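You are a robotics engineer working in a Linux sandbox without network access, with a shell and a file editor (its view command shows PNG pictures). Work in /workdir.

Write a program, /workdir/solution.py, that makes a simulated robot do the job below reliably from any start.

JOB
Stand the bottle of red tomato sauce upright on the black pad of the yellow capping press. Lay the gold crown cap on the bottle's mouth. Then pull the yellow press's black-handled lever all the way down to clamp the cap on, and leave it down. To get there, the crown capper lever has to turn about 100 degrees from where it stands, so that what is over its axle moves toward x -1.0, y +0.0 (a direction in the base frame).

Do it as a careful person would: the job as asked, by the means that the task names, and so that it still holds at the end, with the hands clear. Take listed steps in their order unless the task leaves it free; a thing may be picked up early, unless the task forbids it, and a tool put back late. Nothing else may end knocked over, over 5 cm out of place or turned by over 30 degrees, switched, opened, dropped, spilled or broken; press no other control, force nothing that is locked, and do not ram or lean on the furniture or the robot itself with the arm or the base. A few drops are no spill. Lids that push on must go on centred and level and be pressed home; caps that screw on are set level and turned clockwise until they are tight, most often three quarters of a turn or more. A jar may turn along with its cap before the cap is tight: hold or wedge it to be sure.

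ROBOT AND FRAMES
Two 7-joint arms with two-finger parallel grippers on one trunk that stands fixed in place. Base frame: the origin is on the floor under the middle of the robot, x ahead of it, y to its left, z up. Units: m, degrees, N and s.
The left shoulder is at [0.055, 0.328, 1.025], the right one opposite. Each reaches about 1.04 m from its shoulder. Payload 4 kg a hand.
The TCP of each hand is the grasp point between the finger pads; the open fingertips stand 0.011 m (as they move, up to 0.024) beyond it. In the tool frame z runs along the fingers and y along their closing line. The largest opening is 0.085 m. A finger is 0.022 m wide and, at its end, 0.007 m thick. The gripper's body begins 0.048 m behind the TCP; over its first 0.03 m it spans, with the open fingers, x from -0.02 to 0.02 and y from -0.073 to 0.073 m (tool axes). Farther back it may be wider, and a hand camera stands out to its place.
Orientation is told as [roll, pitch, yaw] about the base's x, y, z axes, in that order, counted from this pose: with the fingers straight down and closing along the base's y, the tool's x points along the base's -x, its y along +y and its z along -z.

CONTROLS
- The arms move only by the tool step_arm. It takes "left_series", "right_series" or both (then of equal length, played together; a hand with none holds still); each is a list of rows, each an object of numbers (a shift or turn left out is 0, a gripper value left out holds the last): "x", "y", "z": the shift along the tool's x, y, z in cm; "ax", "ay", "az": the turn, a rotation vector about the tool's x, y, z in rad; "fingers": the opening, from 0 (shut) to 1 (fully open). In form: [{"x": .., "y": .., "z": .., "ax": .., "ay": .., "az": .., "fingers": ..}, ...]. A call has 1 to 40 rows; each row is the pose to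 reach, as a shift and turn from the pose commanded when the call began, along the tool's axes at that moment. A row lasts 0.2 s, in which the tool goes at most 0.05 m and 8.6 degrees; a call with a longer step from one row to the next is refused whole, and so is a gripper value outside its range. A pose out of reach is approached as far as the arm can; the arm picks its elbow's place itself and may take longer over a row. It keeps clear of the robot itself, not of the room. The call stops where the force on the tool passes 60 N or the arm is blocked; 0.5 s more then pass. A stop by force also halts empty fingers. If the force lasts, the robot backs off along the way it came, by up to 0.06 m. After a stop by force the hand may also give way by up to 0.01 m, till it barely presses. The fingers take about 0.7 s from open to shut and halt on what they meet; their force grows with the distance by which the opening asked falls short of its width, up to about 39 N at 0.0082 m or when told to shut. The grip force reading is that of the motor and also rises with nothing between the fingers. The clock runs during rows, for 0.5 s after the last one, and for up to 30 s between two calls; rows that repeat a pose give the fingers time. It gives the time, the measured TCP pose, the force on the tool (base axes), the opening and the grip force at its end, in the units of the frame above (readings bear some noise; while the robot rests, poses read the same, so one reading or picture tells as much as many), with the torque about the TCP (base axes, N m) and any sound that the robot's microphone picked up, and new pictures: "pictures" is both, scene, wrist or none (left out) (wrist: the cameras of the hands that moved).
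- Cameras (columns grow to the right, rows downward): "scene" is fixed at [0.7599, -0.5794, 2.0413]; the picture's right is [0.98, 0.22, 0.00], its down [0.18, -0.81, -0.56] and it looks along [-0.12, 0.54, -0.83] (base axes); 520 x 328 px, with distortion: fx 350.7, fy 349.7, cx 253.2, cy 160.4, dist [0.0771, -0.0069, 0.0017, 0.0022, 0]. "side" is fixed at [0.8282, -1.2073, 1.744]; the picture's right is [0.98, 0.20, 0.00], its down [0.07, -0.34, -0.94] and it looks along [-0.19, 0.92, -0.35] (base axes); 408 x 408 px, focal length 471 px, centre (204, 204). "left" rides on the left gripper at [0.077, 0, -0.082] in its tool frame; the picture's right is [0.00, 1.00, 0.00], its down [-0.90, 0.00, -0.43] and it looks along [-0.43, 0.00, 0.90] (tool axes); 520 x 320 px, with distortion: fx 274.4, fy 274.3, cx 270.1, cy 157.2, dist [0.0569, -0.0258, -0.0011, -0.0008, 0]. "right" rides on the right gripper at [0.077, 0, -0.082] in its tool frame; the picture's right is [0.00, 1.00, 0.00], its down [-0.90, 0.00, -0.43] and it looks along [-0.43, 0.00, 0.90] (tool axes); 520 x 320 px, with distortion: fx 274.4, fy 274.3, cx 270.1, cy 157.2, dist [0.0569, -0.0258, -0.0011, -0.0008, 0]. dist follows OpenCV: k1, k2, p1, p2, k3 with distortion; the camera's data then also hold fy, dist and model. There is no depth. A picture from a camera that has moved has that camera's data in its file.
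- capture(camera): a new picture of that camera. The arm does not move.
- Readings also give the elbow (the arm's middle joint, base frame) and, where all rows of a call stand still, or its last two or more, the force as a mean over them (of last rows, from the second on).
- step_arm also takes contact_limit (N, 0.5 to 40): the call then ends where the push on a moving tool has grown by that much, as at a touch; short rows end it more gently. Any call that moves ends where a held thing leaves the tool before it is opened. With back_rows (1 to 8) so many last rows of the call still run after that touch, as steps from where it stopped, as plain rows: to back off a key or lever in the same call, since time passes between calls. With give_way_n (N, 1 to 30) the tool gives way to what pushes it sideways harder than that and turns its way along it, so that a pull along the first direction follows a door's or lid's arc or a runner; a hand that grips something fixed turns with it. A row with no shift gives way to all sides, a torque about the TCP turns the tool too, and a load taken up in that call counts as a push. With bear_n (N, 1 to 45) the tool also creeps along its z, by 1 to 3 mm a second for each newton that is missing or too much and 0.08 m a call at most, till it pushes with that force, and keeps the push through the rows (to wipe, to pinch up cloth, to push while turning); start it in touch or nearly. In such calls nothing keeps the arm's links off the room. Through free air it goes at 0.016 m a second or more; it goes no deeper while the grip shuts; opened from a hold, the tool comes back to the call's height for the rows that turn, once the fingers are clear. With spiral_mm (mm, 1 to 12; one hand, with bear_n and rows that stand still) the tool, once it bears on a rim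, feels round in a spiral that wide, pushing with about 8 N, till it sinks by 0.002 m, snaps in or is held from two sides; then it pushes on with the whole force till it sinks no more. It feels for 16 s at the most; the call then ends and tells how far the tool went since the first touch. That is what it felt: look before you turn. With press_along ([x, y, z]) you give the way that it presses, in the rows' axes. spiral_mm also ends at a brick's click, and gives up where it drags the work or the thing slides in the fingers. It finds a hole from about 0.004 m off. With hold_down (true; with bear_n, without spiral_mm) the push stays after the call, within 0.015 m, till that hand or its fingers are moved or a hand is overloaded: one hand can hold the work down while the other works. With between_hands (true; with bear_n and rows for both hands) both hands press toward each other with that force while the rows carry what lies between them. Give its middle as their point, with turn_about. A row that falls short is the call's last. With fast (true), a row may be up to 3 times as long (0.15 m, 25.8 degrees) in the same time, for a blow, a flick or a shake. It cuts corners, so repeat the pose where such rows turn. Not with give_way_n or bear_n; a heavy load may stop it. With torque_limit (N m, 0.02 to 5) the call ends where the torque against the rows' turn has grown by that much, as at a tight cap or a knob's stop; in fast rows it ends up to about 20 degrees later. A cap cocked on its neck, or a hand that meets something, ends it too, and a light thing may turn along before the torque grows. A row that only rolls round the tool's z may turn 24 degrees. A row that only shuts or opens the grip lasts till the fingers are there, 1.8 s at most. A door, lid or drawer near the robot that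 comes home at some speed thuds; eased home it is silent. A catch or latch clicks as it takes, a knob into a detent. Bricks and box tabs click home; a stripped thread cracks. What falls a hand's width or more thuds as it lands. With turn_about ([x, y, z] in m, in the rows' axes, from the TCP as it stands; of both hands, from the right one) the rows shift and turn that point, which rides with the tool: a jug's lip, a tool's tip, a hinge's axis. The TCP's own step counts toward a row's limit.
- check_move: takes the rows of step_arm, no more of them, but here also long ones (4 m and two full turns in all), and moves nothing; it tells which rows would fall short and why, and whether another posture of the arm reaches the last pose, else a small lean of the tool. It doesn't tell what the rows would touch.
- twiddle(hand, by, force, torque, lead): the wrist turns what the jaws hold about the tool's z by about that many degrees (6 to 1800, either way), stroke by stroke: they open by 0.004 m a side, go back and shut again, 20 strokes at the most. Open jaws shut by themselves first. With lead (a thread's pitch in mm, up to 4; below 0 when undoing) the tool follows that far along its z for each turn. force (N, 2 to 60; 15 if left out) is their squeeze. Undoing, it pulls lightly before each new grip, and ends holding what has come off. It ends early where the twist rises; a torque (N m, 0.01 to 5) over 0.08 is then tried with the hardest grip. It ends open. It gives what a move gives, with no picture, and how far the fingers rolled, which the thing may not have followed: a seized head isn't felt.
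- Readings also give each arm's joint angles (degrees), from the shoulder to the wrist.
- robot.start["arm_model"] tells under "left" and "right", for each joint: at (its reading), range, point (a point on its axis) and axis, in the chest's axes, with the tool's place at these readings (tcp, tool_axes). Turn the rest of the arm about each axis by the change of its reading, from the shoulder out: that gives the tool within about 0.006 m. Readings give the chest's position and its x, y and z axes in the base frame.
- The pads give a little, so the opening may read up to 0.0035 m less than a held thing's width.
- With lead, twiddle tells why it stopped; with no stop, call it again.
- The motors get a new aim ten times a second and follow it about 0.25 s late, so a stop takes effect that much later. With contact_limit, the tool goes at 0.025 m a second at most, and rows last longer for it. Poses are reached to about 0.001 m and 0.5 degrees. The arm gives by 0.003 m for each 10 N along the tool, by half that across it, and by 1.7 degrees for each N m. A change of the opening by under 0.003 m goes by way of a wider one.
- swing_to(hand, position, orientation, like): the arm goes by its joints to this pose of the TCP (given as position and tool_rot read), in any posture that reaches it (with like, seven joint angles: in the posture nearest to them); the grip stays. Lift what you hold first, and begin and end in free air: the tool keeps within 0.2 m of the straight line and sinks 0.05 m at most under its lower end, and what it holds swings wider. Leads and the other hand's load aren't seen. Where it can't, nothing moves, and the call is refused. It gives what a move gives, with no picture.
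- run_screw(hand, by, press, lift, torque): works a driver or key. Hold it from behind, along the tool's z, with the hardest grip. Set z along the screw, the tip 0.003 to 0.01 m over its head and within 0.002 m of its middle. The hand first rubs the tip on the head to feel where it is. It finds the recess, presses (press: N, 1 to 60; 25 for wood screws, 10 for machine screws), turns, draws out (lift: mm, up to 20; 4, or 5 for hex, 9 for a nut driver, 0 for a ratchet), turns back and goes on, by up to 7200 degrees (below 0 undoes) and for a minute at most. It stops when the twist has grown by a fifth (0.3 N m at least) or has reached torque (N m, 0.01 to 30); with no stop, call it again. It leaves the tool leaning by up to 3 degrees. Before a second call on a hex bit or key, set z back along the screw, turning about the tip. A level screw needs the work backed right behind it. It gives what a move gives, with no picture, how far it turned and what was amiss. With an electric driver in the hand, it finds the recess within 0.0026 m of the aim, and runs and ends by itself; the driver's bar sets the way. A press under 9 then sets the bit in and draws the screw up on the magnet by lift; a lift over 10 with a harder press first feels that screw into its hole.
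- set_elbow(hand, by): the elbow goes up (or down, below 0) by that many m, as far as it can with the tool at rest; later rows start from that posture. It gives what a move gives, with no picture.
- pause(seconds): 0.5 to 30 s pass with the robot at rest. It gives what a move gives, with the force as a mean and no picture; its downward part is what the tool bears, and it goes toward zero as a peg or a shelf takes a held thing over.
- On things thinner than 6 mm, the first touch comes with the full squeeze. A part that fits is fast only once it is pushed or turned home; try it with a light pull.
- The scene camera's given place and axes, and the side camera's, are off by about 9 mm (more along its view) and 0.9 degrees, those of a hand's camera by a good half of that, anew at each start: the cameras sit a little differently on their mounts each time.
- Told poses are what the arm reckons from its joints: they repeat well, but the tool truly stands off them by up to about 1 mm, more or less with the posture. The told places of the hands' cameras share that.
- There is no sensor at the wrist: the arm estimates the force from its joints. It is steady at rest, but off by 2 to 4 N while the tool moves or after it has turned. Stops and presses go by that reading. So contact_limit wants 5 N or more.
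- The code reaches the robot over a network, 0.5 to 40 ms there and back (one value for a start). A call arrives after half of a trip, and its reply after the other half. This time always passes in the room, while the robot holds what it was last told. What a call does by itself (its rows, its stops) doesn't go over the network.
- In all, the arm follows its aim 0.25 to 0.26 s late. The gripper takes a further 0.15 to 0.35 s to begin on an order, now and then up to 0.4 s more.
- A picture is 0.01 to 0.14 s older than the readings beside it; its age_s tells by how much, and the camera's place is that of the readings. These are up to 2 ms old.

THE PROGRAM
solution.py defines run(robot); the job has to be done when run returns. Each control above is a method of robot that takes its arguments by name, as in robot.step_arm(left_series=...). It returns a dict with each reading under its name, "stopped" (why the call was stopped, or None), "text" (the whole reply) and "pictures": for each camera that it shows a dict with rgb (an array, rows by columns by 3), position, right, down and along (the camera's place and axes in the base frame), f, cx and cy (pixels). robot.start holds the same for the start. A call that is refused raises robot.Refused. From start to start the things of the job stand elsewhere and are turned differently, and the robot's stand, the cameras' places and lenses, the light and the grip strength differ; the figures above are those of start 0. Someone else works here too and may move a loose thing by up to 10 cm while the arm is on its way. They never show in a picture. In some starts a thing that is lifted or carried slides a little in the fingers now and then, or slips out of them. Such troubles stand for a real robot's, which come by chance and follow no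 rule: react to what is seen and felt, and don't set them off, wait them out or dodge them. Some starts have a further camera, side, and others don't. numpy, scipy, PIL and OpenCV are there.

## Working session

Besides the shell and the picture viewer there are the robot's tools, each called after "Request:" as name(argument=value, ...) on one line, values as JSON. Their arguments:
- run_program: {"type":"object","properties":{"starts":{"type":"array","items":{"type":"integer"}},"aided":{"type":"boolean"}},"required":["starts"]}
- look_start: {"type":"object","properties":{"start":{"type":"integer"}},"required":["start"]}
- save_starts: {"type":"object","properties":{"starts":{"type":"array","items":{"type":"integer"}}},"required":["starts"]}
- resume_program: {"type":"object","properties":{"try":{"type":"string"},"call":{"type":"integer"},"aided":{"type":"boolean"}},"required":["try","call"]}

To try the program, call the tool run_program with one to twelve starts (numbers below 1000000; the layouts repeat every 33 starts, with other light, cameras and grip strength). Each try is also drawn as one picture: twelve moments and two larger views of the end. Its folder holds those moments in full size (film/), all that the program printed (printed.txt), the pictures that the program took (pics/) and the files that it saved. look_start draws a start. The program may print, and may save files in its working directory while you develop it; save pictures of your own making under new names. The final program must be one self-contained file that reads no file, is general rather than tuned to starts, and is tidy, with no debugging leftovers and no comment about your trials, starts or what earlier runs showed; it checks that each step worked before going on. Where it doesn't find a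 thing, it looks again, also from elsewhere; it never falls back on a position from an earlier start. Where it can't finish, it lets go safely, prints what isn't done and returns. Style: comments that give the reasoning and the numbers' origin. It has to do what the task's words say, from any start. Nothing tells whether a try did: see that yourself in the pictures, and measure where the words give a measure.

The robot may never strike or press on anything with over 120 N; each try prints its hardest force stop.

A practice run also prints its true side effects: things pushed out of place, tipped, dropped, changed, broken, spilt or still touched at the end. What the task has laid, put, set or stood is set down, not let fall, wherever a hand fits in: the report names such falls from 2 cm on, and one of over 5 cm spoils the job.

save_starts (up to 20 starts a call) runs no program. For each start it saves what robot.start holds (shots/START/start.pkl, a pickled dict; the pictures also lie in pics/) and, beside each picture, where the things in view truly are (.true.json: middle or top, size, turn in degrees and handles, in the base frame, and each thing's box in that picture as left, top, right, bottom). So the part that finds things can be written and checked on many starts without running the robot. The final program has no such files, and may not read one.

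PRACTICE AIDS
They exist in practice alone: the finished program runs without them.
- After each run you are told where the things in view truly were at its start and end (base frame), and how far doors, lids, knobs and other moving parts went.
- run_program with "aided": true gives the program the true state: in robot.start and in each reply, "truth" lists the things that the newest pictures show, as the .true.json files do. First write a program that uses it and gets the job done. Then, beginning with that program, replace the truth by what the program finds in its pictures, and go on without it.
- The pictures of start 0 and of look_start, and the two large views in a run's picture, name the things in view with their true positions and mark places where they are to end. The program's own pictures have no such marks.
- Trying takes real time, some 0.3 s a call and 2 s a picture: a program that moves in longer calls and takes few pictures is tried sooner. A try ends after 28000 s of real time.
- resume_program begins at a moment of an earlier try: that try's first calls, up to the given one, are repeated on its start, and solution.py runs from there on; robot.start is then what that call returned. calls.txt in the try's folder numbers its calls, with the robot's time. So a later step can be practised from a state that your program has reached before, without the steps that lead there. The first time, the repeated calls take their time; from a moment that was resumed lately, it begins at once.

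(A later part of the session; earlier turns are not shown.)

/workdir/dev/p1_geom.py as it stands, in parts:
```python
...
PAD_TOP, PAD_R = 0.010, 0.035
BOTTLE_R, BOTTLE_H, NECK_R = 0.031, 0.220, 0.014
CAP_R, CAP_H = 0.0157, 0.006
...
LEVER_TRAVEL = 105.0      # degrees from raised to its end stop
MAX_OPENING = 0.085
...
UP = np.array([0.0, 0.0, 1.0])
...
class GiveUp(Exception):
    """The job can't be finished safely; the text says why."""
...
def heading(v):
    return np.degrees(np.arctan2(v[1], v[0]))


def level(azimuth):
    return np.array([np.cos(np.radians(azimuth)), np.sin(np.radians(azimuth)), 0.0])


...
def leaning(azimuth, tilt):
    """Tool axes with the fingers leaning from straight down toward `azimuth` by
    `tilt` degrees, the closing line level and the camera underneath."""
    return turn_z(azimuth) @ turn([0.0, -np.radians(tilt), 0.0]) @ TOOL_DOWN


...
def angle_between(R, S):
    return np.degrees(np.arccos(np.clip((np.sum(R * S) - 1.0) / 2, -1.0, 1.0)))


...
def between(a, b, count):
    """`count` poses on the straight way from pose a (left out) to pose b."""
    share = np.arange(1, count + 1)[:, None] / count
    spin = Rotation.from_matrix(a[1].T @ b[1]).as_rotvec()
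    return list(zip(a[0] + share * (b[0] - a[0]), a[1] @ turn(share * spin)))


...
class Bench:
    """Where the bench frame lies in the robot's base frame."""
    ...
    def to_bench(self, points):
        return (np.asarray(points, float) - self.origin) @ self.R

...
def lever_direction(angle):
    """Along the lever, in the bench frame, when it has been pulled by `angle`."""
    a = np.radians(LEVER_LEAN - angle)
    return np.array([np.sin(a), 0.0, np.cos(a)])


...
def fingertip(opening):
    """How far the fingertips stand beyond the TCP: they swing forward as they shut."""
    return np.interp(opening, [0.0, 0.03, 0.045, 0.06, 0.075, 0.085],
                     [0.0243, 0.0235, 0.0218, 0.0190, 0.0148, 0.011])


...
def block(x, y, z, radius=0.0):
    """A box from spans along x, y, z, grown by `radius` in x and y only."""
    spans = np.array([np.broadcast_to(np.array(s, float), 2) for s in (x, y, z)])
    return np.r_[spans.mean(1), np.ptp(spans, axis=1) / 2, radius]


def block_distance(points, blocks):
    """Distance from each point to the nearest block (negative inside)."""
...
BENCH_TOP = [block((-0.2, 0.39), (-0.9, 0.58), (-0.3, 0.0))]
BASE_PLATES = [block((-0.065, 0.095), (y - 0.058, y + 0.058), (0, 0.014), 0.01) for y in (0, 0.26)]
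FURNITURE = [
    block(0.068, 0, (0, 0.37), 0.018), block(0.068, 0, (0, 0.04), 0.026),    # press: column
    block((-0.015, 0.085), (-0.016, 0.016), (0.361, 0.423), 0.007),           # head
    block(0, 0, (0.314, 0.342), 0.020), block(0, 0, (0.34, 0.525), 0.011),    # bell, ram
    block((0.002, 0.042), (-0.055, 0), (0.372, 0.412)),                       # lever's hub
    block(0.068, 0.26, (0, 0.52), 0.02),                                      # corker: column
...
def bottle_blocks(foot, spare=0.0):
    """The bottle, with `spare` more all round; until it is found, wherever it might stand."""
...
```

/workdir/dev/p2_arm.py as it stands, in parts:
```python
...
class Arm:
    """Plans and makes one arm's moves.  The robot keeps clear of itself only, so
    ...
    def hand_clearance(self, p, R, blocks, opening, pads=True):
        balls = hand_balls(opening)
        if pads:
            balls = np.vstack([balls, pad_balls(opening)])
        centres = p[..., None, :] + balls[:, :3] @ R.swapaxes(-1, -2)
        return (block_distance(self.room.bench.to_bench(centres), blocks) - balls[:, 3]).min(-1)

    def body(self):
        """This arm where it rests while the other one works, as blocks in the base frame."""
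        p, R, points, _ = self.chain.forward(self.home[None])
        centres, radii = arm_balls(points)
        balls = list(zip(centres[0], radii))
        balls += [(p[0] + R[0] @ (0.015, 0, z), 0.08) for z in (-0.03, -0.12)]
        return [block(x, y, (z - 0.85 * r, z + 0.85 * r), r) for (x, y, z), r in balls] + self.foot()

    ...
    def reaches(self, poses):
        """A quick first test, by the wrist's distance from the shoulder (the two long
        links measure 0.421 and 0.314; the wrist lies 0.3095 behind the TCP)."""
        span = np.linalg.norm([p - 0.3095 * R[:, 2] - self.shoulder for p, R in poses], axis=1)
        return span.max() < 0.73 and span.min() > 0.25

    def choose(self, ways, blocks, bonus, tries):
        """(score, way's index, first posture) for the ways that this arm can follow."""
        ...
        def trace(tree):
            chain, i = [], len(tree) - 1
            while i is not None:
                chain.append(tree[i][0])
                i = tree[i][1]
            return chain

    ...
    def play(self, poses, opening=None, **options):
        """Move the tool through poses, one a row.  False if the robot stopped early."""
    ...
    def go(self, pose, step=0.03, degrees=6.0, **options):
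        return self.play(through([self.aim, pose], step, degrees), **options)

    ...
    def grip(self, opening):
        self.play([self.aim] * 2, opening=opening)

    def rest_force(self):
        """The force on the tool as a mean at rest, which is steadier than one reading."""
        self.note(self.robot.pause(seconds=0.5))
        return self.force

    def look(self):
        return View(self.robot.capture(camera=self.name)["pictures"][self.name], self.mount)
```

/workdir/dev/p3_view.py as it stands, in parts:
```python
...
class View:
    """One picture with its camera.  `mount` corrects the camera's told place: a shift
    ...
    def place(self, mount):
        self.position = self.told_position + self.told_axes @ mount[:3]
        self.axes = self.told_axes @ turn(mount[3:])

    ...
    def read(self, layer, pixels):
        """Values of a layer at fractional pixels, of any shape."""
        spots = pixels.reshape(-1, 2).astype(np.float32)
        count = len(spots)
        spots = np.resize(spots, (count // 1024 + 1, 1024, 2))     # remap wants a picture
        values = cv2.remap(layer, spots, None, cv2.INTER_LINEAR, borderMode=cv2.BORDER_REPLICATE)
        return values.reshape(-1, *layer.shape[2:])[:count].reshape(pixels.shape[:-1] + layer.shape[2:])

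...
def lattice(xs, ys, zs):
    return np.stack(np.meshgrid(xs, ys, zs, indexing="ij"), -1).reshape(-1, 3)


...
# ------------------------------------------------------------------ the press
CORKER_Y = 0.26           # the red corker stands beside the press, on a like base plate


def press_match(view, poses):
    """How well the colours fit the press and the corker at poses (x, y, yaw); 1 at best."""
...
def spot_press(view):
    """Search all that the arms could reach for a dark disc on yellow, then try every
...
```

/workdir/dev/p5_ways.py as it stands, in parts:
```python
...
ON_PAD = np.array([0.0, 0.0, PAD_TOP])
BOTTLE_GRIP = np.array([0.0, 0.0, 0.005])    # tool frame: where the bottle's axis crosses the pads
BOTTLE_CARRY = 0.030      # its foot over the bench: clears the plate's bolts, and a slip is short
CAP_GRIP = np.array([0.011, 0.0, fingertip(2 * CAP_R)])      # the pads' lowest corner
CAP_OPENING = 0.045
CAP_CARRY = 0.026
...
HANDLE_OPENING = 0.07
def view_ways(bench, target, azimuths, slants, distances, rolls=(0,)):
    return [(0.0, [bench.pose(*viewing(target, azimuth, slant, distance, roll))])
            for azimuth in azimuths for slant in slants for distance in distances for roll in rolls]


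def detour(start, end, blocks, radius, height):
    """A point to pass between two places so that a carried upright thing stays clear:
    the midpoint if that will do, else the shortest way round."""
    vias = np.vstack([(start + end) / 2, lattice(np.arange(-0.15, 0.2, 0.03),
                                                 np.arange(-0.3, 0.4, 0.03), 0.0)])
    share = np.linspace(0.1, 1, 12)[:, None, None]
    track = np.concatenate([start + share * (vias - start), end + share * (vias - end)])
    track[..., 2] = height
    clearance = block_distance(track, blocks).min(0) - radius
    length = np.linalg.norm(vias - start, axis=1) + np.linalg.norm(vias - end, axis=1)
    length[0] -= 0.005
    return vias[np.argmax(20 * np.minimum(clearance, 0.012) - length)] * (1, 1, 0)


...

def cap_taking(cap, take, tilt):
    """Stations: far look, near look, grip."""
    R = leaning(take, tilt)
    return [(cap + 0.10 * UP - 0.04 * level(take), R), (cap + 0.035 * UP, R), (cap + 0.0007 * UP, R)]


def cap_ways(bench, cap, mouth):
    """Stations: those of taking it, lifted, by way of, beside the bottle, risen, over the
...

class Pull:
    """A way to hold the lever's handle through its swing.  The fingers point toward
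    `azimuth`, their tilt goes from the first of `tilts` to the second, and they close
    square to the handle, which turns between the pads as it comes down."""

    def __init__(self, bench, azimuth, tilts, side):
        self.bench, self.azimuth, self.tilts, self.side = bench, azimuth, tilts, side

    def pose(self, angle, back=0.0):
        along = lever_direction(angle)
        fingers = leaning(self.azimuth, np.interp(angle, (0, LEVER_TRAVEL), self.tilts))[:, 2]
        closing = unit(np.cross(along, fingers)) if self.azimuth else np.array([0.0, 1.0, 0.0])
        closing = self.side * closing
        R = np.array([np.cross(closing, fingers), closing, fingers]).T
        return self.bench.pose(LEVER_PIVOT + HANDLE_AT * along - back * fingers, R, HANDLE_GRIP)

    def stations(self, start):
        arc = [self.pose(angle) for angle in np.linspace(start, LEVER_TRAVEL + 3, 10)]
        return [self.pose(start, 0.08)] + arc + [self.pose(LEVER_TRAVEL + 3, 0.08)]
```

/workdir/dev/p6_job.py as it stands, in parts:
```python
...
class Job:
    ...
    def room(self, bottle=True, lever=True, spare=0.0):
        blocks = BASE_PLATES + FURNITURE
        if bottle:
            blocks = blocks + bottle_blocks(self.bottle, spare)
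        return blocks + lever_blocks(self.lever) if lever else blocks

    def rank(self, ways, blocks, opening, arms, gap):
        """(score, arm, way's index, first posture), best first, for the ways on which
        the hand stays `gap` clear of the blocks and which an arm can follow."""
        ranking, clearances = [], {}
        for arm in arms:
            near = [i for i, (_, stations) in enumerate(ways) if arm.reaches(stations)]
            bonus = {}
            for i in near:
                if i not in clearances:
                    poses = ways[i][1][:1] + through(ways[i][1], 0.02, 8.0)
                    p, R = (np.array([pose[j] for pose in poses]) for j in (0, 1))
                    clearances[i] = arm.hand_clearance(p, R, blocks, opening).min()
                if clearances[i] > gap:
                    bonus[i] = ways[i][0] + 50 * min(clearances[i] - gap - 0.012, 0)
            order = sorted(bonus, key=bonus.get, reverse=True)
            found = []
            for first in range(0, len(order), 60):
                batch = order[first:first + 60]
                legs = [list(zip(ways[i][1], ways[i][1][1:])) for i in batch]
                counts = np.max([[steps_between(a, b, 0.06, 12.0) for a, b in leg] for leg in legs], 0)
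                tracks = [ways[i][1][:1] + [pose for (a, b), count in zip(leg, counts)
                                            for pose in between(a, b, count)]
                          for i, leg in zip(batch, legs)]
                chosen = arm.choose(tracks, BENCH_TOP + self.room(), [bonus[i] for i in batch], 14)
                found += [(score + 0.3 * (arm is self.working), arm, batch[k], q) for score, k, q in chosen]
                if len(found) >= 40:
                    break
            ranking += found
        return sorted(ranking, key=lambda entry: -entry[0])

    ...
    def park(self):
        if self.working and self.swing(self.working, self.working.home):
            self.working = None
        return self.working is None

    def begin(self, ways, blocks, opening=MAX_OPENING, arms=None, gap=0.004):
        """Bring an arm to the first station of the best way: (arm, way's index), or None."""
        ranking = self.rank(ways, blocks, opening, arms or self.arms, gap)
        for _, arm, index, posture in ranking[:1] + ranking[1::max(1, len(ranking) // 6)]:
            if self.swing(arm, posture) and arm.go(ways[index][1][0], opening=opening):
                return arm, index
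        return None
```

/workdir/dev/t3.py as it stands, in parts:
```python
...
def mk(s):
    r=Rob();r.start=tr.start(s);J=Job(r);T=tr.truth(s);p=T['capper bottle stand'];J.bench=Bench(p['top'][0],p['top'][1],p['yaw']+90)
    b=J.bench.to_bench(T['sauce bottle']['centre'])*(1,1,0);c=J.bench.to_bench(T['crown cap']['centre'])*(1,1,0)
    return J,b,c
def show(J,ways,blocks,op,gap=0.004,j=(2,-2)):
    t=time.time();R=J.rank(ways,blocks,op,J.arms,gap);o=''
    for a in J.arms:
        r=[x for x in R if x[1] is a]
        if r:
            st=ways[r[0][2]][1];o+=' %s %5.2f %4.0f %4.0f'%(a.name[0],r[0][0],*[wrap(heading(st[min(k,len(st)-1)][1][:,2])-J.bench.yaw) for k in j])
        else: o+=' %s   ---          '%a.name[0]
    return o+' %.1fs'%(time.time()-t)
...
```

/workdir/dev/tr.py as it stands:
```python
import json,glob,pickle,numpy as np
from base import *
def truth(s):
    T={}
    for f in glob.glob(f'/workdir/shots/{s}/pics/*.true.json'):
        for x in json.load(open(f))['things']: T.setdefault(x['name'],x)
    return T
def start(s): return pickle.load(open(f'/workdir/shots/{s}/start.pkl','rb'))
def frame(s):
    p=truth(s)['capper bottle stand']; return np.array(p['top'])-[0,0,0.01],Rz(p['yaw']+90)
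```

```bash
cd /workdir/dev; python3 - <<'E'
s=open('p5_ways.py').read()
s=s.replace('''BOTTLE_CARRY = 0.030      # its foot over the bench: clears the plate's bolts, and a slip is short
''','''BOTTLE_HOLD = 0.100       # height of that grip, just over the bottle's centre of mass
BOTTLE_CARRY = 0.025      # its foot over the bench, so that a slip is a short one
BOTTLE_STEP = 0.020       # more, to cross the base plate, whose bolts stand 0.016 high
''')
old=s[s.index("def detour("):s.index("def cap_taking")]
new='''def gate_for(foot):
    """The spot beside the base plate from which the bottle is brought onto the pad: on
    the shortest way that passes the column and all else."""
    def off_plate(points):
        return block_distance(points * (1, 1, 0), BASE_PLATES[:1]) - BOTTLE_R

    if off_plate(foot[None])[0] < 0.016:
        return foot * (1, 1, 0)
    gates = lattice(np.arange(-0.14, 0.17, 0.005), np.arange(-0.13, 0.13, 0.005), 0.0)
    gates = gates[np.abs(off_plate(gates) - 0.016) < 0.003]
    share = np.linspace(0.1, 1, 12)[:, None, None]
    before = block_distance(foot + share * (gates - foot) + 0.005 * UP, FURNITURE + BASE_PLATES)
    after = block_distance(share * gates + 0.05 * UP, FURNITURE)
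    clearance = np.minimum(before, after).min(0) - BOTTLE_R
    length = np.linalg.norm(gates - foot, axis=1) + np.linalg.norm(gates, axis=1)
    return gates[np.argmax(20 * np.minimum(clearance, 0.013) - length)]


def bottle_ways(bench, foot):
    """Stations: far look, near look, grip, lifted, at the gate, raised there, over the
    pad, set down, away.  The fingers are nearly level and hold the body."""
    gate, hold = gate_for(foot), BOTTLE_HOLD * UP
    low = hold + BOTTLE_CARRY * UP
    high = low + (BOTTLE_STEP if foot[2] == 0 else 0.0) * UP
    ways = []
    for tilt in (62, 70, 77):       # steeper meets the palm; flatter, the camera meets the plate
        for take in range(-105, 106, 15):
            for put in range(-45, 61, 15):
                if abs(take - put) > (75 if foot[2] == 0 else 0):
                    continue
                R, S = leaning(take, tilt), leaning(put, tilt)
                share = np.linalg.norm(gate) / (np.linalg.norm(gate) + np.linalg.norm(gate - foot) + 1e-9)
                M = leaning(put + share * (take - put), tilt)
                for back, rise in ((0.16, 0.03), (0.12, 0.07)):
                    stations = [(foot + hold - back * level(take) + rise * UP, R),
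                                (foot + hold - 0.08 * level(take) + 0.015 * UP, R),
                                (foot + hold, R), (foot * (1, 1, 0) + low, R), (gate + low, M),
                                (gate + high, M), (high, S), (ON_PAD + hold, S),
                                (ON_PAD + hold - 0.12 * level(put) + 0.02 * UP, S)]
                    liking = -0.002 * (abs(take - put) + abs(put)) - 0.01 * abs(tilt - 70) - 5 * rise
                    ways.append((liking, [bench.pose(p, T, BOTTLE_GRIP) for p, T in stations]))
    return ways


'''
s=s.replace(old,new)
s=s.replace("(cap + 0.0007 * UP, R)]","(cap + 0.0003 * UP, R)]")
s=s.replace('''class Pull:''','''def cap_shifting_ways(bench, cap, spot):
    """Stations: those of taking it, lifted, by way of, over the spot, laid down, away.
    With no bell to go under, the fingers may be steeper and come from any side."""
    ways = []
    lifted, over = cap + CAP_CARRY * UP, spot + CAP_CARRY * UP
    for tilt in (45, 30, 15):
        for take in range(-180, 180, 15):
            for put in (take - 50, take, take + 50):
                R, S = leaning(take, tilt), leaning(put, tilt)
                for via in ((lifted + over) / 2, np.array([-0.13, cap[1], CAP_CARRY]),
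                            np.array([-0.03, CORKER_Y / 2, CAP_CARRY]),
                            np.array([-0.13, CORKER_Y / 2, CAP_CARRY])):
                    stations = cap_taking(cap, take, tilt) + [
                        (lifted, R), (via, leaning((take + put) / 2, tilt)), (over, S),
                        (spot + 0.001 * UP, S), (spot + 0.06 * UP, S)]
                    length = np.linalg.norm(via - lifted) + np.linalg.norm(via - over)
                    liking = -0.002 * abs(take - put) - length
                    ways.append((liking, [bench.pose(p, T, CAP_GRIP) for p, T in stations]))
    return ways


class Pull:''')
open('p5_ways.py','w').write(s)

s=open('p6_job.py').read()
s+='''
    # ---- the press
    def find_press(self):
        pictures = self.robot.start["pictures"]
        match, pose = max((spot_press(View(pictures[name])) for name in ("scene", "side")
                           if name in pictures), key=lambda found: found[0])
        self.bench = Bench(*pose)
        self.calibrate(min(self.arms, key=lambda arm: np.linalg.norm(arm.shoulder - self.bench.origin)))

    def calibrate(self, arm):
        """Look at the press in well different orientations of the hand."""
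        target = np.array([0.0, 0.08, 0.03])
        used = []
        for count in range(4):
            if self.press_views:
                ways = view_ways(self.bench, target, range(-60, 61, 20), (32, 45, 58), (0.44, 0.52),
                                 (0, 90, 180, 270))
            else:
                ways = view_ways(self.bench, target, range(-45, 61, 15), (38, 48), (0.56, 0.62))
            ways = [(min([angle_between(stations[0][1], R) for R in used] + [80]) / 50
                     - np.linalg.norm(stations[0][0] - self.bench.origin), stations)
                    for _, stations in ways]
            if not self.begin(ways, self.room(), arms=[arm], gap=0.03 if self.press_views else 0.08):
                continue
            used.append(arm.pose[1])
            self.press_views.append((arm, arm.look()))
            self.fit_press()

    def begin_work(self, ways_for, blocks, opening, gap):
        """As begin, for work that needs the arm's camera calibrated: (arm, stations)."""
        ways = ways_for()
        ranking = self.rank(ways, blocks, opening, self.arms, gap)
        if not ranking:
            return None
        arm = ranking[0][1]
        if arm.mount is None:
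            self.calibrate(arm)
            ways = ways_for()
        begun = self.begin(ways, blocks, opening, [arm], gap)
        return begun and (arm, ways[begun[1]][1])

    def approach(self, arm, stations, place, measure):
        """Close in on a thing, measuring it anew at each station, for it may be moved
        meanwhile.  Gives how far it is from `place` (base axes), or None after backing
        out if it is no longer about there."""
        shift = np.zeros(3)
        for k, (p, R) in enumerate(stations):
            arrived = k == 0 or arm.go((p + shift, R), step=0.012)
            seen = measure(arm.look(), place + shift @ self.bench.R) if arrived else None
            if seen is None or np.linalg.norm(seen - place) > 0.012:
                for p, R in stations[:k][::-1]:
                    arm.go((p + shift, R))
                return None
            shift = self.bench.R @ (seen - place)
        arm.go((p + shift, R), step=0.005)
        return shift

    # ---- step 1: the bottle
    def stand_bottle(self):
        for _ in range(7):
            if self.bottle is None:
                self.search_bottle()
            if np.linalg.norm(self.bottle - ON_PAD) < 0.002:
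                return
            begun = self.begin_work(lambda: bottle_ways(self.bench, self.bottle),
                                    self.room(bottle=False), MAX_OPENING, 0.004)
            if not begun:
                raise GiveUp("no arm finds a clear way to the bottle")
            arm, stations = begun
            shift = self.approach(arm, stations[:3], self.bottle, self.measure_bottle)
            self.bottle = None
            if shift is not None:
                self.carry_bottle(arm, stations, shift)
        raise GiveUp("the bottle won't stand on the middle of the pad")

    def carry_bottle(self, arm, stations, shift):
        lifted, gate, raised, over, down, away = stations[3:]
        unloaded = arm.rest_force()[2]
        arm.grip(0.0)
        slid = np.zeros(3)
        arrived = False
        for k, (p, R) in enumerate([(lifted[0] + shift, lifted[1]), gate, raised, over]):
            arrived = self.holds_bottle(arm) and arm.go((p + slid, R), step=0.015, degrees=4.0)
            # The full bottle weighs about 7 N.  If the hand doesn't bear that, the bottle
            # has slid down in the fingers and stands on the bench: lift it anew from there.
            if arrived and k < 2 and unloaded - arm.rest_force()[2] < 2.5:
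                self.set_down(arm, BOTTLE_CARRY + slid[2] + 0.005)
                slid[2] = arm.pose[0][2] + BOTTLE_CARRY - p[2]
                arrived = (self.holds_bottle(arm) and slid[2] < 0.04
                           and arm.go((p + slid, R), step=0.015)
                           and unloaded - arm.rest_force()[2] > 2.5)
            if not arrived:
                break
        if self.holds_bottle(arm):
            self.set_down(arm, arm.pose[0][2] - down[0][2] + (0.004 if arrived else 0.015))
        arm.grip(MAX_OPENING)
        retreat = level(heading(arm.pose[1][:, 2]))
        foot = self.bench.to_bench(arm.pose[0] + arm.pose[1] @ BOTTLE_GRIP) * (1, 1, 0)
        arm.shift(-0.12 * retreat + 0.02 * UP, step=0.02)
        self.bottle = self.measure_bottle(arm.look(), self.standing(foot))

    @staticmethod
    def standing(place):
        """The place at the height of what lies under it."""
        on_plate = block_distance(np.array([[place[0], place[1], 0.0]]), BASE_PLATES)[0] <= 0
        return np.array([place[0], place[1], PAD_TOP if on_plate else 0.0])

    @staticmethod
    def holds_bottle(arm):
        return 0.052 < arm.width < 0.067

    @staticmethod
    def set_down(arm, most):
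        """Lower what is held till it touches.  The force reading wanders while the arm
        moves, so a touch counts only if a second try ends at the same height."""
        lowest, last = arm.aim[0][2] - most, None
        for _ in range(5):
            if arm.shift((lowest - arm.aim[0][2]) * UP, step=0.004, contact_limit=6):
                return
            if last is not None and last - arm.pose[0][2] < 0.0015:
                return
            last = arm.pose[0][2]

    # ---- step 2: the cap
    def cap_room(self):
        """The cap may touch the mouth, so the bottle counts a little lower than it is."""
        return self.room(bottle=False) + bottle_blocks(self.bottle - 0.008 * UP)

    def lay_cap(self):
        for _ in range(7):
            if self.cap is None:
                self.search_cap()
            mouth = self.bottle + BOTTLE_H * UP
            if np.linalg.norm(self.cap - mouth) < 0.002:
                return
            direct = self.rank(cap_ways(self.bench, self.cap, mouth), self.cap_room(), CAP_OPENING, self.arms, 0.002)
            if (not direct or direct[0][0] < -0.3) and self.shift_cap():
                continue
            begun = self.begin_work(lambda: cap_ways(self.bench, self.cap, mouth), self.cap_room(),
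                                    CAP_OPENING, 0.002)
            if not begun:
                raise GiveUp("no arm finds a clear way for the cap")
            arm, stations = begun
            if self.take_cap(arm, stations) and self.carry_cap(arm, stations[4:7]):
                self.put_cap_on(arm, stations[6], stations[7])
        raise GiveUp("the cap won't lie on the middle of the bottle's mouth")

    def take_cap(self, arm, stations):
        shift = self.approach(arm, stations[:3], self.cap, self.measure_cap)
        self.cap = None
        if shift is None:
            return False
        arm.grip(0.0)
        arm.look()
        return self.carry_cap(arm, [(stations[3][0] + shift, stations[3][1])])

    def carry_cap(self, arm, stations):
        for pose in stations:
            if not (self.holds_cap(arm) and arm.go(pose, step=0.02, degrees=4.0)):
                break
        else:
            if self.holds_cap(arm):
                return True
        arm.grip(CAP_OPENING)
        arm.shift(0.04 * UP)
        return False

    @staticmethod
    def holds_cap(arm):
        return 0.024 < arm.width < 0.036

    def put_cap_on(self, arm, beside, over):
        mouth = self.bottle + BOTTLE_H * UP
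        arm.look()
        if not self.carry_cap(arm, [over]):
            return
        arm.look()
        arm.shift(-0.0077 * UP, step=0.002)
        arm.look()
        arm.grip(CAP_OPENING)
        arm.look()
        arm.shift(0.008 * UP, step=0.004)
        arm.go(beside, step=0.02)
        self.cap = self.measure_cap(arm.look(), mouth)

    def shift_cap(self):
        """Lay the cap on a free spot from which an arm can take it to the mouth."""
        mouth = self.bottle + BOTTLE_H * UP
        spots = []
        for spot in np.array([(-0.125, 0.0, 0.0), (-0.1, 0.13, 0.0), (-0.1, -0.14, 0.0)]):
            onward = self.rank(cap_ways(self.bench, spot, mouth), self.cap_room(), CAP_OPENING, self.arms, 0.002)
            if onward and np.linalg.norm(spot - self.cap) > 0.03:
                spots.append((onward[0][0] - np.linalg.norm(spot - self.cap), spot))
        for _, spot in sorted(spots, key=lambda entry: -entry[0]):
            begun = self.begin_work(lambda: cap_shifting_ways(self.bench, self.cap, spot),
                                    self.cap_room(), CAP_OPENING, 0.002)
            if begun:
                arm, stations = begun
                if self.take_cap(arm, stations) and self.carry_cap(arm, stations[4:7]):
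                    arm.grip(CAP_OPENING)
                    arm.go(stations[7])
                    self.cap = self.measure_cap(arm.look(), spot)
                return True
        return False

    # ---- step 3: the lever
    def pull_lever(self):
        pulls = [Pull(self.bench, azimuth, tilts, side) for azimuth in (0, -60, -40, 40, 60, 80)
                 for tilts in ((80, 60), (90, 75), (100, 75), (90, 90), (110, 90)) for side in (1, -1)]
        ways = [(0.3 * (pull.azimuth == 0), pull.stations(self.lever)) for pull in pulls]
        begun = self.begin(ways, self.room(lever=False), HANDLE_OPENING)
        if not begun:
            raise GiveUp("no arm finds a clear way for the lever")
        arm, pull = begun[0], pulls[begun[1]]
        self.pull = pull
        arm.look()
        arm.go(pull.pose(self.lever), step=0.02)
        for end in (45, 85):
            arm.grip(0.0)
            arm.play([pull.pose(a) for a in np.arange(self.lever + 2.5, end + 0.1, 2.5)])
            self.lever = end
            arm.rest_force()
            arm.grip(0.045)
            arm.look()
        arm.grip(0.0)
        unloaded = arm.rest_force()
        arm.play([pull.pose(a) for a in np.arange(86, 95.1, 1.0)])
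        for angle in np.arange(96, 116, 1.0):
            arm.play([pull.pose(angle)])
            push = (arm.rest_force() - unloaded) @ self.bench.R @ lever_direction(angle - 90)
            self.trace(angle, push, arm)
            if angle > 103 and push > 35:
                break
        self.lever = LEVER_TRAVEL
        arm.go(pull.pose(LEVER_TRAVEL))
        arm.grip(HANDLE_OPENING)
        arm.go(pull.pose(LEVER_TRAVEL, 0.08), step=0.02)
        arm.look()

    def run(self):
        self.find_press()
        self.stand_bottle()
        self.lay_cap()
        self.pull_lever()
        self.park()
'''
s=s.replace('''        blocks = BASE_PLATES + FURNITURE
''','''        blocks = BASE_PLATES + FURNITURE
''')
s=s.replace('''                chosen = arm.choose(tracks, BENCH_TOP + self.room(), [bonus[i] for i in batch], 14)''','''                chosen = arm.choose(tracks, BENCH_TOP + blocks, [bonus[i] for i in batch], 14)''')
open('p6_job.py','w').write(s)
E
cat > dev_log.py <<'E'

# ---- development logging
import pickle,time,traceback,sys
np.set_printoptions(precision=4,suppress=True,linewidth=170)
class Logged:
    def __init__(s,robot):
        s.r=robot;s.start=robot.start;s.Refused=robot.Refused;s.truth={t['name']:t for t in robot.start.get('truth',[])};s.pics=[];s.job=None;s.t=0;s.n=0;s.fresh={}
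    def __getattr__(s,name):
        f=getattr(s.r,name)
        def g(**k):
            st=[fr.name for fr in traceback.extract_stack()[:-1]];tag='/'.join(n for n in st[st.index('run')+2:] if n not in('play','go','g','<lambda>','<genexpr>'))
            s.n+=1
            try: r=f(**k)
            except s.Refused as e:
                print('   REFUSED',name,tag,str(e)[:200]);raise
            s.t=r.get('time_s',s.t)
            if r.get('stopped'): print('   STOP #%d t=%.0f'%(s.n,s.t),tag,r['stopped'][:110],[r[a+'_contact_force'] for a in('left','right') if a+'_series' in k])
            if name=='capture':
                s.fresh={t['name']:t for t in r.get('truth',[])};s.truth.update(s.fresh)
                arm=[a for a in s.job.arms if a.name==k['camera']]
                s.pics.append(dict(tag=tag,n=s.n,cam=k['camera'],pic=r['pictures'][k['camera']],truth=dict(s.fresh),pose=arm[0].pose if arm else None,width=arm[0].width if arm else None,mount=arm[0].mount if arm else None,bench=(*s.job.bench.origin[:2],s.job.bench.yaw) if s.job.bench else None))
            return r
        return g
    def dump(s):
        pickle.dump(dict(start=s.start,pics=s.pics),open('pics.pkl','wb'))
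def watch(cls,name,show=lambda r:r):
    f=getattr(cls,name)
    def w(self,*a,**k):
        t=time.process_time();r=f(self,*a,**k)
        print('#%d t=%.0f %s -> %s (%.1fs)'%(LOG.n,LOG.t,name,show(r),time.process_time()-t));return r
    setattr(cls,name,w)
E
cat > dev_truth.py <<'E'
def tb(self,name,dz):
    t=LOG.truth[name];p=self.bench.to_bench(t['centre'])-dz*UP
    if t.get('tilt',0)>3: print('   TILT',name,t['tilt'],p)
    p[2]=min((0,PAD_TOP,PAD_TOP+BOTTLE_H),key=lambda z:abs(z-p[2]));return p
def fit_press(self):
    p=LOG.truth['capper bottle stand'];self.bench=Bench(p['top'][0],p['top'][1],p['yaw']+90);self.press_views[-1][0].mount=np.zeros(6)
Job.fit_press=fit_press
def refresh(self):
    for c in self.robot.start['pictures']:
        if c in('scene','side'): self.robot.capture(camera=c)
def sb(self): refresh(self);self.bottle=tb(self,'sauce bottle',0.11);print('bottle',self.bottle)
def sc(self):
    refresh(self)
    if 'crown cap' not in LOG.truth: raise GiveUp('no truth')
    self.cap=tb(self,'crown cap',0.003);print('cap',self.cap)
    if LOG.truth['crown cap']['tilt']>20: 
        self.begin(view_ways(self.bench,self.cap,range(-60,61,20),(35,50),(0.25,0.35)),self.room());self.working.look();raise GiveUp('flipped')
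Job.search_bottle=sb;Job.search_cap=sc
Job.measure_bottle=lambda self,v,near:tb(self,'sauce bottle',0.11)
Job.measure_cap=lambda self,v,near:tb(self,'crown cap',0.003)
Job.trace=lambda self,an,push,arm:print('%d:%.0f'%(an,push),end=' ')
watch(Job,'measure_bottle');watch(Job,'measure_cap');watch(Job,'begin_work',lambda r:r and r[0].name);watch(Job,'shift_cap');watch(Job,'calibrate');watch(Job,'pull_lever')
_rf=Arm.rest_force
def rf(self):
    f=_rf(self)
    if sys._getframe(1).f_code.co_name=='carry_bottle': print('   force',f,self.width)
    return f
Arm.rest_force=rf
def run(robot):
    global LOG
    LOG=Logged(robot);J=LOG.job=Job(LOG)
    try: J.run();print('pull',J.pull.azimuth,J.pull.tilts,J.pull.side,[(p['truth'].get('crown capper lever',{}).get('now')) for p in LOG.pics[-3:]])
    except GiveUp as e: print('GIVEUP',e)
    finally: LOG.dump()
E
cat > mk.sh <<'E'
cd /workdir/dev; cat p0_head.py p1_geom.py p3_view.py $( [ -f p4_fit.py ] && echo p4_fit.py) p2_arm.py p5_ways.py p6_job.py "$@" > ../solution.py; python3 -m py_compile ../solution.py
E
sh mk.sh dev_log.py dev_truth.py; cat > t4.py <<'E'
from t3 import *
for s in map(int,sys.argv[1:]):
    J,b,c=mk(s);J.bottle=b
    o='%2d B'%s+show(J,bottle_ways(J.bench,b),J.room(bottle=False),0.085)+str(b.round(3))+str(gate_for(b).round(3))+'\n'
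    J.bottle=ON_PAD
    for spot in np.array([(-0.125, 0.0, 0.0), (-0.1, 0.13, 0.0), (-0.1, -0.14, 0.0)]):
        o+='    C'+show(J,cap_ways(J.bench,spot,ON_PAD+BOTTLE_H*UP),J.cap_room(),CAP_OPENING,0.002)
        o+=' | S'+show(J,cap_shifting_ways(J.bench,c,spot),J.cap_room(),CAP_OPENING,0.002)+str(c.round(3))+'\n'
    print(o,end='',flush=True)
E
(OMP_NUM_THREADS=1 python3 t4.py 22 25 10 > /tmp/a.txt 2>&1 &  OMP_NUM_THREADS=1 python3 t4.py 31 30 3 > /tmp/b.txt 2>&1; wait); cat /tmp/a.txt /tmp/b.txt
```

```text
22 B l  0.44  -75  -45 r  0.50   60   30 1.0s[-0.104 -0.353  0.   ][-0.035 -0.115  0.   ]
    C l  0.48    0    0 r  0.09   50   45 0.9s | S l   ---           r   ---           0.1s[0.198 0.232 0.   ]
    C l  0.49    0    0 r  0.11   40   45 1.0s | S l   ---           r   ---           0.1s[0.198 0.232 0.   ]
    C l  0.44  -30    0 r  0.08   40   45 1.0s | S l   ---           r   ---           0.1s[0.198 0.232 0.   ]
25 B l  0.33  -15  -15 r  0.52  -15   15 0.8s[ 0.175 -0.359  0.   ][ 0.    -0.115  0.   ]
    C l -0.42   20   15 r  0.02   40   45 0.5s | S l   ---           r   ---           0.1s[-0.002  0.098  0.   ]
    C l -0.46   20   15 r -0.10   60   45 0.4s | S l   ---           r   ---           0.1s[-0.002  0.098  0.   ]
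    C l -0.41   10   15 r  0.02   40   45 0.6s | S l   ---           r   ---           0.1s[-0.002  0.098  0.   ]
10 B l -0.31  -45  -30 r -0.06  -45   15 0.6s[ 0.162 -0.397  0.   ][ 0.    -0.115  0.   ]
    C l  0.48  -10    0 r  0.09   50   45 1.0s | S l  0.78  -30  -30 r   ---           1.0s[-0.094  0.072  0.   ]
    C l  0.50    0    0 r  0.11   40   45 1.0s | S l  0.80  -30  -30 r   ---           1.0s[-0.094  0.072  0.   ]
    C l  0.43  -30    0 r  0.09   40   45 1.0s | S l  0.65  -30  -30 r   ---           1.0s[-0.094  0.072  0.   ]
31 B l  0.45   45   30 r  0.52    0   15 0.9s[-0.144 -0.227  0.   ][-0.075 -0.115  0.   ]
    C l -0.04   10    0 r  0.14   30   30 0.7s | S l   ---           r   ---           0.2s[-0.035  0.091  0.   ]
    C l -0.07    0    0 r  0.09   40   45 0.5s | S l   ---           r   ---           0.2s[-0.035  0.091  0.   ]
    C l -0.05  -10    0 r  0.13   20   30 0.7s | S l   ---           r   ---           0.2s[-0.035  0.091  0.   ]
30 B l   ---           r  0.49    0   15 0.5s[ 0.243 -0.181  0.   ][ 0.    -0.115  0.   ]
    C l -0.42   20   15 r  0.02   40   45 0.6s | S l -0.70   15   15 r   ---           0.1s[0.021 0.116 0.   ]
    C l -0.52    0   15 r -0.09   60   45 0.4s | S l -0.67   15   65 r   ---           0.1s[0.021 0.116 0.   ]
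    C l -0.41   10   15 r  0.02   40   45 0.6s | S l -1.00   15   65 r   ---           0.1s[0.021 0.116 0.   ]
 3 B l  0.12  -15    0 r  0.52   30   15 0.9s[ 0.162 -0.164  0.   ][ 0.    -0.115  0.   ]
    C l  0.29  -30    0 r  0.36   50    0 0.9s | S l   ---           r   ---           0.2s[0.151 0.187 0.   ]
    C l  0.38  -40    0 r  0.28   70    0 0.9s | S l   ---           r   ---           0.2s[0.151 0.187 0.   ]
    C l  0.17  -40  -45 r  0.41   30    0 1.0s | S l   ---           r   ---           0.2s[0.151 0.187 0.   ]
```

```bash
cd /workdir/dev; python3 - <<'E'
s=open('p1_geom.py').read()
s=s.replace('''BASE_PLATES = [block((-0.065, 0.095), (y - 0.058, y + 0.058), (0, 0.014), 0.01) for y in (0, 0.26)]
''','''BASE_PLATES = [block((-0.065, 0.095), (y - 0.058, y + 0.058), (0, PAD_TOP), 0.01)
               for y in (0, CORKER_Y)]
BOLTS = [block(x, y + side * 0.055, (0, 0.016), 0.008)
         for x in (-0.06, 0.092) for y in (0, CORKER_Y) for side in (-1, 1)]
''')
s=s.replace('''BOTTLE_R, BOTTLE_H, NECK_R =''','''CORKER_Y = 0.26           # the red corker stands beside the press, on a like base plate
BOTTLE_R, BOTTLE_H, NECK_R =''')
open('p1_geom.py','w').write(s)
s=open('p3_view.py').read()
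s=s.replace('''CORKER_Y = 0.26           # the red corker stands beside the press, on a like base plate


''','')
open('p3_view.py','w').write(s)
s=open('p6_job.py').read()
s=s.replace("blocks = BASE_PLATES + FURNITURE","blocks = BASE_PLATES + BOLTS + FURNITURE")
open('p6_job.py','w').write(s)
E
cat > t5.py <<'E'
from t3 import *
for s in map(int,sys.argv[1:]):
    J,b,c=mk(s);J.bottle=ON_PAD
    print(s,c.round(3),[J.bench.to_bench(a.shoulder).round(3) for a in J.arms])
    for op in (0.04,0.0):
      for tilt in (45,30,15):
        o='op %.3f tilt %d '%(op,tilt)
        for take in range(-45,91,15):
            st=[J.bench.pose(p+UP*(0.006 if op==0 else 0),R,np.array([0.011,0,fingertip(op if op==0 else 0.031)])) for p,R in cap_taking(c,take,tilt)]
            cl=[J.arms[0].hand_clearance(p,R,J.cap_room(),op)*1e3 for p,R in (st[0],st[2])]
            r=''.join(a.name[0].upper() if a.reaches(st) and a.choose([st],BENCH_TOP+J.cap_room(),[0],30) else a.name[0] if a.reaches(st) else '-' for a in J.arms)
            o+='|%d:%3.0f %3.0f %s'%(take,*cl,r)
        print(o)
E
python3 t5.py 22 25 31 3 30 13
```

```text
22 [0.198 0.232 0.   ] [array([-0.681,  0.168,  0.165]), array([-0.681, -0.488,  0.165])]
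op 0.040 tilt 45 |-45:-27 -50 --|-30:-18 -35 l-|-15:-53 -41 l-|0:-32 -28 l-|15:-22 -12 l-|30: -1 -19 L-|45: 28 -21 --|60: 23 -21 --|75: 26 -21 --|90: 47 -33 --
op 0.040 tilt 30 |-45:-37 -59 --|-30:-19 -44 --|-15:-43 -34 --|0:-29 -36 --|15: -1 -13 --|30:  2 -13 --|45: 21 -13 --|60: 43 -13 --|75: 47 -11 --|90: 47  -3 --
op 0.040 tilt 15 |-45:-51 -33 --|-30:-33 -45 --|-15:-33 -45 --|0:-33 -33 --|15: -5 -21 --|30: 17 -12 --|45: 22 -11 --|60: 26 -12 --|75: 29 -11 --|90: 29 -11 --
op 0.000 tilt 45 |-45:-18 -45 --|-30:-18 -27 l-|-15:-53 -41 l-|0:-31 -28 l-|15:-23   0 l-|30: -1  -9 L-|45: 28 -14 --|60: 23 -14 --|75: 25 -14 --|90: 52 -31 --
op 0.000 tilt 30 |-45:-33 -59 --|-30:-18 -44 --|-15:-43 -34 --|0:-29 -35 --|15: -1  -6 --|30:  2  -5 --|45: 21  -5 --|60: 46  -5 --|75: 48  -3 --|90: 48   0 --
op 0.000 tilt 15 |-45:-51 -34 --|-30:-32 -45 --|-15:-33 -45 --|0:-33 -33 --|15: -5 -19 --|30: 17  -7 --|45: 22 -11 --|60: 26 -12 --|75: 29 -11 --|90: 30 -10 --
25 [-0.002  0.098  0.   ] [array([-0.823, -0.282,  0.165]), array([-0.359, -0.746,  0.165])]
op 0.040 tilt 45 |-45: 73   6 --|-30: 67   5 --|-15: 57   4 --|0: 47   3 L-|15: 29   3 L-|30:  7 -12 L-|45:-16 -31 LR|60:-33 -30 -r|75:-32 -44 -r|90:-31 -67 -r
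op 0.040 tilt 30 |-45: 51   2 --|-30: 63   1 --|-15: 54   2 --|0: 38   3 --|15: 19  -3 --|30:  0 -15 --|45:-16 -17 --|60:-32 -20 --|75:-26 -39 --|90:-35 -50 --
op 0.040 tilt 15 |-45: 47  -2 --|-30: 57  -2 --|-15: 42  -0 --|0: 27  -0 --|15: 11  -6 --|30: -2  -3 --|45:-12  -2 --|60:-10 -27 --|75:-11 -33 --|90:-17 -48 --
op 0.000 tilt 45 |-45: 69  20 --|-30: 79  21 --|-15: 73  23 --|0: 60  23 L-|15: 40  10 L-|30: 16 -12 L-|45: -7 -31 LR|60:-20 -30 -r|75:-32 -43 -r|90:-32 -68 -r
op 0.000 tilt 30 |-45: 48  16 --|-30: 76  18 --|-15: 66  21 --|0: 48  14 --|15: 29  -3 --|30: 10 -15 --|45:-12 -17 --|60:-32 -20 --|75:-22 -39 --|90:-34 -44 --
op 0.000 tilt 15 |-45: 44  13 --|-30: 65  16 --|-15: 51  11 --|0: 36  -0 --|15: 19  -6 --|30:  0  -4 --|45:-12  -1 --|60: -7 -22 --|75: -7 -33 --|90:-11 -48 --
31 [-0.035  0.091  0.   ] [array([-0.822, -0.232,  0.165]), array([-0.358, -0.696,  0.165])]
op 0.040 tilt 45 |-45: 85   3 --|-30: 78  -1 --|-15: 69  -4 L-|0: 59  -5 L-|15: 49  -4 L-|30: 35  -2 LR|45: 14  -5 LR|60: -9 -26 LR|75:-30 -35 -r|90:-33 -35 -r
op 0.040 tilt 30 |-45: 79  -0 --|-30: 74  -2 --|-15: 65  -4 --|0: 56  -5 l-|15: 44  -4 L-|30: 25  -1 L-|45:  6 -13 lr|60:-12 -19 -r|75:-29 -13 -r|90:-22 -33 -r
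op 0.040 tilt 15 |-45: 74  -4 --|-30: 71  -4 --|-15: 61  -4 --|0: 47  -5 --|15: 31  -3 --|30: 16  -6 --|45:  1  -6 --|60:-11   1 --|75:-12 -18 --|90: -8 -29 --
op 0.000 tilt 45 |-45: 89  14 --|-30: 85  15 --|-15: 80  15 L-|0: 74  15 L-|15: 66  15 L-|30: 47  14 LR|45: 24  -5 LR|60:  0 -26 LR|75:-14 -35 -r|90:-32 -35 -r
op 0.000 tilt 30 |-45: 77   9 --|-30: 82  11 --|-15: 77  14 --|0: 70  15 l-|15: 54  16 L-|30: 35   2 L-|45: 16 -13 lr|60: -3 -19 -r|75:-28 -13 -r|90:-22 -33 -r
op 0.000 tilt 15 |-45: 73   5 --|-30: 77   8 --|-15: 68  12 --|0: 55  14 --|15: 40   2 --|30: 25  -6 --|45:  6  -6 --|60:-11   1 --|75:-12 -18 --|90: -4 -28 --
3 [0.151 0.187 0.   ] [array([-0.681,  0.369,  0.165]), array([-0.681, -0.288,  0.165])]
op 0.040 tilt 45 |-45:-40 -52 l-|-30:-33 -37 l-|-15:-33 -11 l-|0:-11 -11 L-|15: 16   1 L-|30: 15  10 l-|45: -1   7 --|60:-31   1 --|75:-37 -12 --|90: 17 -21 --
op 0.040 tilt 30 |-45:-50 -26 --|-30:-38 -22 l-|-15:-21  -6 l-|0:-18   8 l-|15:  6   6 --|30: 30   7 --|45:  7   4 --|60: -9  -6 --|75:-12 -13 --|90: 15 -13 --
op 0.040 tilt 15 |-45:-23 -28 --|-30:-20 -27 --|-15: -5 -22 --|0: -4   4 --|15:  1   8 --|30: 17   3 --|45: 30  -4 --|60: 28  -9 --|75: 26 -10 --|90: 34 -10 --
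op 0.000 tilt 45 |-45:-40 -51 l-|-30:-33 -37 l-|-15:-33 -11 l-|0: -9 -11 l-|15: 20   1 L-|30: 19  19 l-|45: -2  12 --|60:-31   1 --|75:-36  -1 --|90: 17  -6 --
op 0.000 tilt 30 |-45:-50 -27 --|-30:-38 -22 l-|-15:-21  -6 l-|0:-18   7 l-|15:  6   6 --|30: 31  14 --|45:  7  18 --|60:-10  10 --|75:-12   3 --|90: 15  -2 --
op 0.000 tilt 15 |-45:-23 -28 --|-30:-20 -27 --|-15: -6 -22 --|0: -5   4 --|15:  1  13 --|30: 18  14 --|45: 30   9 --|60: 27   5 --|75: 26   3 --|90: 33   1 --
30 [0.021 0.116 0.   ] [array([-0.822, -0.282,  0.165]), array([-0.359, -0.746,  0.165])]
op 0.040 tilt 45 |-45: 51   4 --|-30: 77  19 --|-15: 67  20 --|0: 46  19 --|15: 23   6 L-|30: -4 -10 L-|45:-19 -14 --|60:-21 -31 -r|75:-36 -61 -r|90:-27 -50 --
op 0.040 tilt 30 |-45: 27  18 --|-30: 52  17 --|-15: 57  18 --|0: 38  17 --|15: 16   5 --|30: -2   2 --|45:-13  -1 --|60:-15 -26 --|75:-34 -40 --|90:-30 -31 --
op 0.040 tilt 15 |-45: 29  16 --|-30: 47  16 --|-15: 46  17 --|0: 29  14 --|15: 15  15 --|30:  7  11 --|45:  7 -15 --|60:  7 -29 --|75:-12 -32 --|90:-12 -29 --
op 0.000 tilt 45 |-45: 48  10 --|-30: 75  24 --|-15: 79  40 --|0: 55  27 --|15: 30   6 L-|30:  5 -10 L-|45:-18 -14 --|60:-21 -31 -r|75:-35 -61 -r|90:-27 -50 --
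op 0.000 tilt 30 |-45: 23  33 --|-30: 49  35 --|-15: 66  33 --|0: 46  17 --|15: 26   5 --|30:  3   1 --|45:-14  -1 --|60:-13 -26 --|75:-28 -40 --|90:-25 -31 --
op 0.000 tilt 15 |-45: 23  30 --|-30: 45  31 --|-15: 54  20 --|0: 38  14 --|15: 20  15 --|30:  8  11 --|45:  9 -15 --|60:  9 -22 --|75:-11 -32 --|90:-12 -25 --
13 [-0.112  0.279  0.   ] [array([-0.822, -0.282,  0.165]), array([-0.359, -0.746,  0.165])]
op 0.040 tilt 45 |-45:102  11 --|-30:108  14 --|-15:115  18 --|0:119  24 --|15:115  18 L-|30:109  14 L-|45:104  11 L-|60: 99   9 L-|75: 95  10 --|90: 62  10 --
op 0.040 tilt 30 |-45:102   7 --|-30:108  10 --|-15:112  14 --|0:117  20 --|15:114  14 --|30:109  10 --|45:103   7 --|60: 99   6 --|75: 94   7 --|90: 81  10 --
op 0.040 tilt 15 |-45: 96   5 --|-30:100   7 --|-15:103  11 --|0:105  16 --|15:102  11 --|30: 98   7 --|45: 94   5 --|60: 87   4 --|75: 72   6 --|90: 55  10 --
op 0.000 tilt 45 |-45:114  26 --|-30:119  25 --|-15:122  24 --|0:123  25 --|15:122  24 L-|30:119  25 L-|45:115  26 L-|60:111  27 L-|75:105  29 --|90: 63  29 --
op 0.000 tilt 30 |-45:113  22 --|-30:118  20 --|-15:120  20 --|0:121  20 --|15:120  20 --|30:118  20 --|45:114  22 --|60:103  24 --|75: 90  27 --|90: 77  30 --
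op 0.000 tilt 15 |-45: 92  19 --|-30: 97  17 --|-15:100  16 --|0:102  17 --|15: 99  16 --|30: 95  17 --|45: 90  19 --|60: 85  22 --|75: 70  26 --|90: 53  30 --
```

```bash
cd /workdir/dev; cat > ex6.py <<'E'
def run(robot):
    global LOG
    LOG=Logged(robot);J=LOG.job=Job(LOG)
    p=LOG.truth['capper bottle stand'];J.bench=B=Bench(p['top'][0],p['top'][1],p['yaw']+90)
    J.bottle=tb(J,'sauce bottle',0.11);cap=tb(J,'crown cap',0.003);print(cap)
    tip=np.array([0.011,0,fingertip(0)])
    for goal,n in ((np.array([-0.12,0.12,0]),6),(np.array([-0.13,0.0,0]),4),(np.array([-0.125,0.06,0]),9)):
        ways=[(0,[B.pose(q,leaning(az,45),tip) for q in (cap+0.06*UP,cap+0.008*UP,goal+0.008*UP,goal+0.06*UP)]) for az in range(-30,61,10)]
        arm,i=J.begin(ways,J.room(),0.0,gap=-0.003);st=ways[i][1];arm.look()
        arm.go(st[1]);arm.look()
        down=(arm.aim[1].T@-UP).tolist()
        d=st[2][0]-st[1][0]
        poses=[arm.aim]*5+between(arm.aim,st[2],int(np.linalg.norm(d)/0.006))
        arm.play(poses,bear_n=n,press_along=down);print('end',B.to_bench(arm.pose[0]+arm.pose[1]@tip),arm.force)
        arm.look();print(tb(J,'crown cap',0.003))
        arm.aim=arm.pose;arm.shift(0.06*UP);arm.look();cap=tb(J,'crown cap',0.003);print(goal,cap)
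    LOG.dump()
E
sh mk.sh dev_log.py dev_truth.py ex6.py
```

```text
(no output)
```

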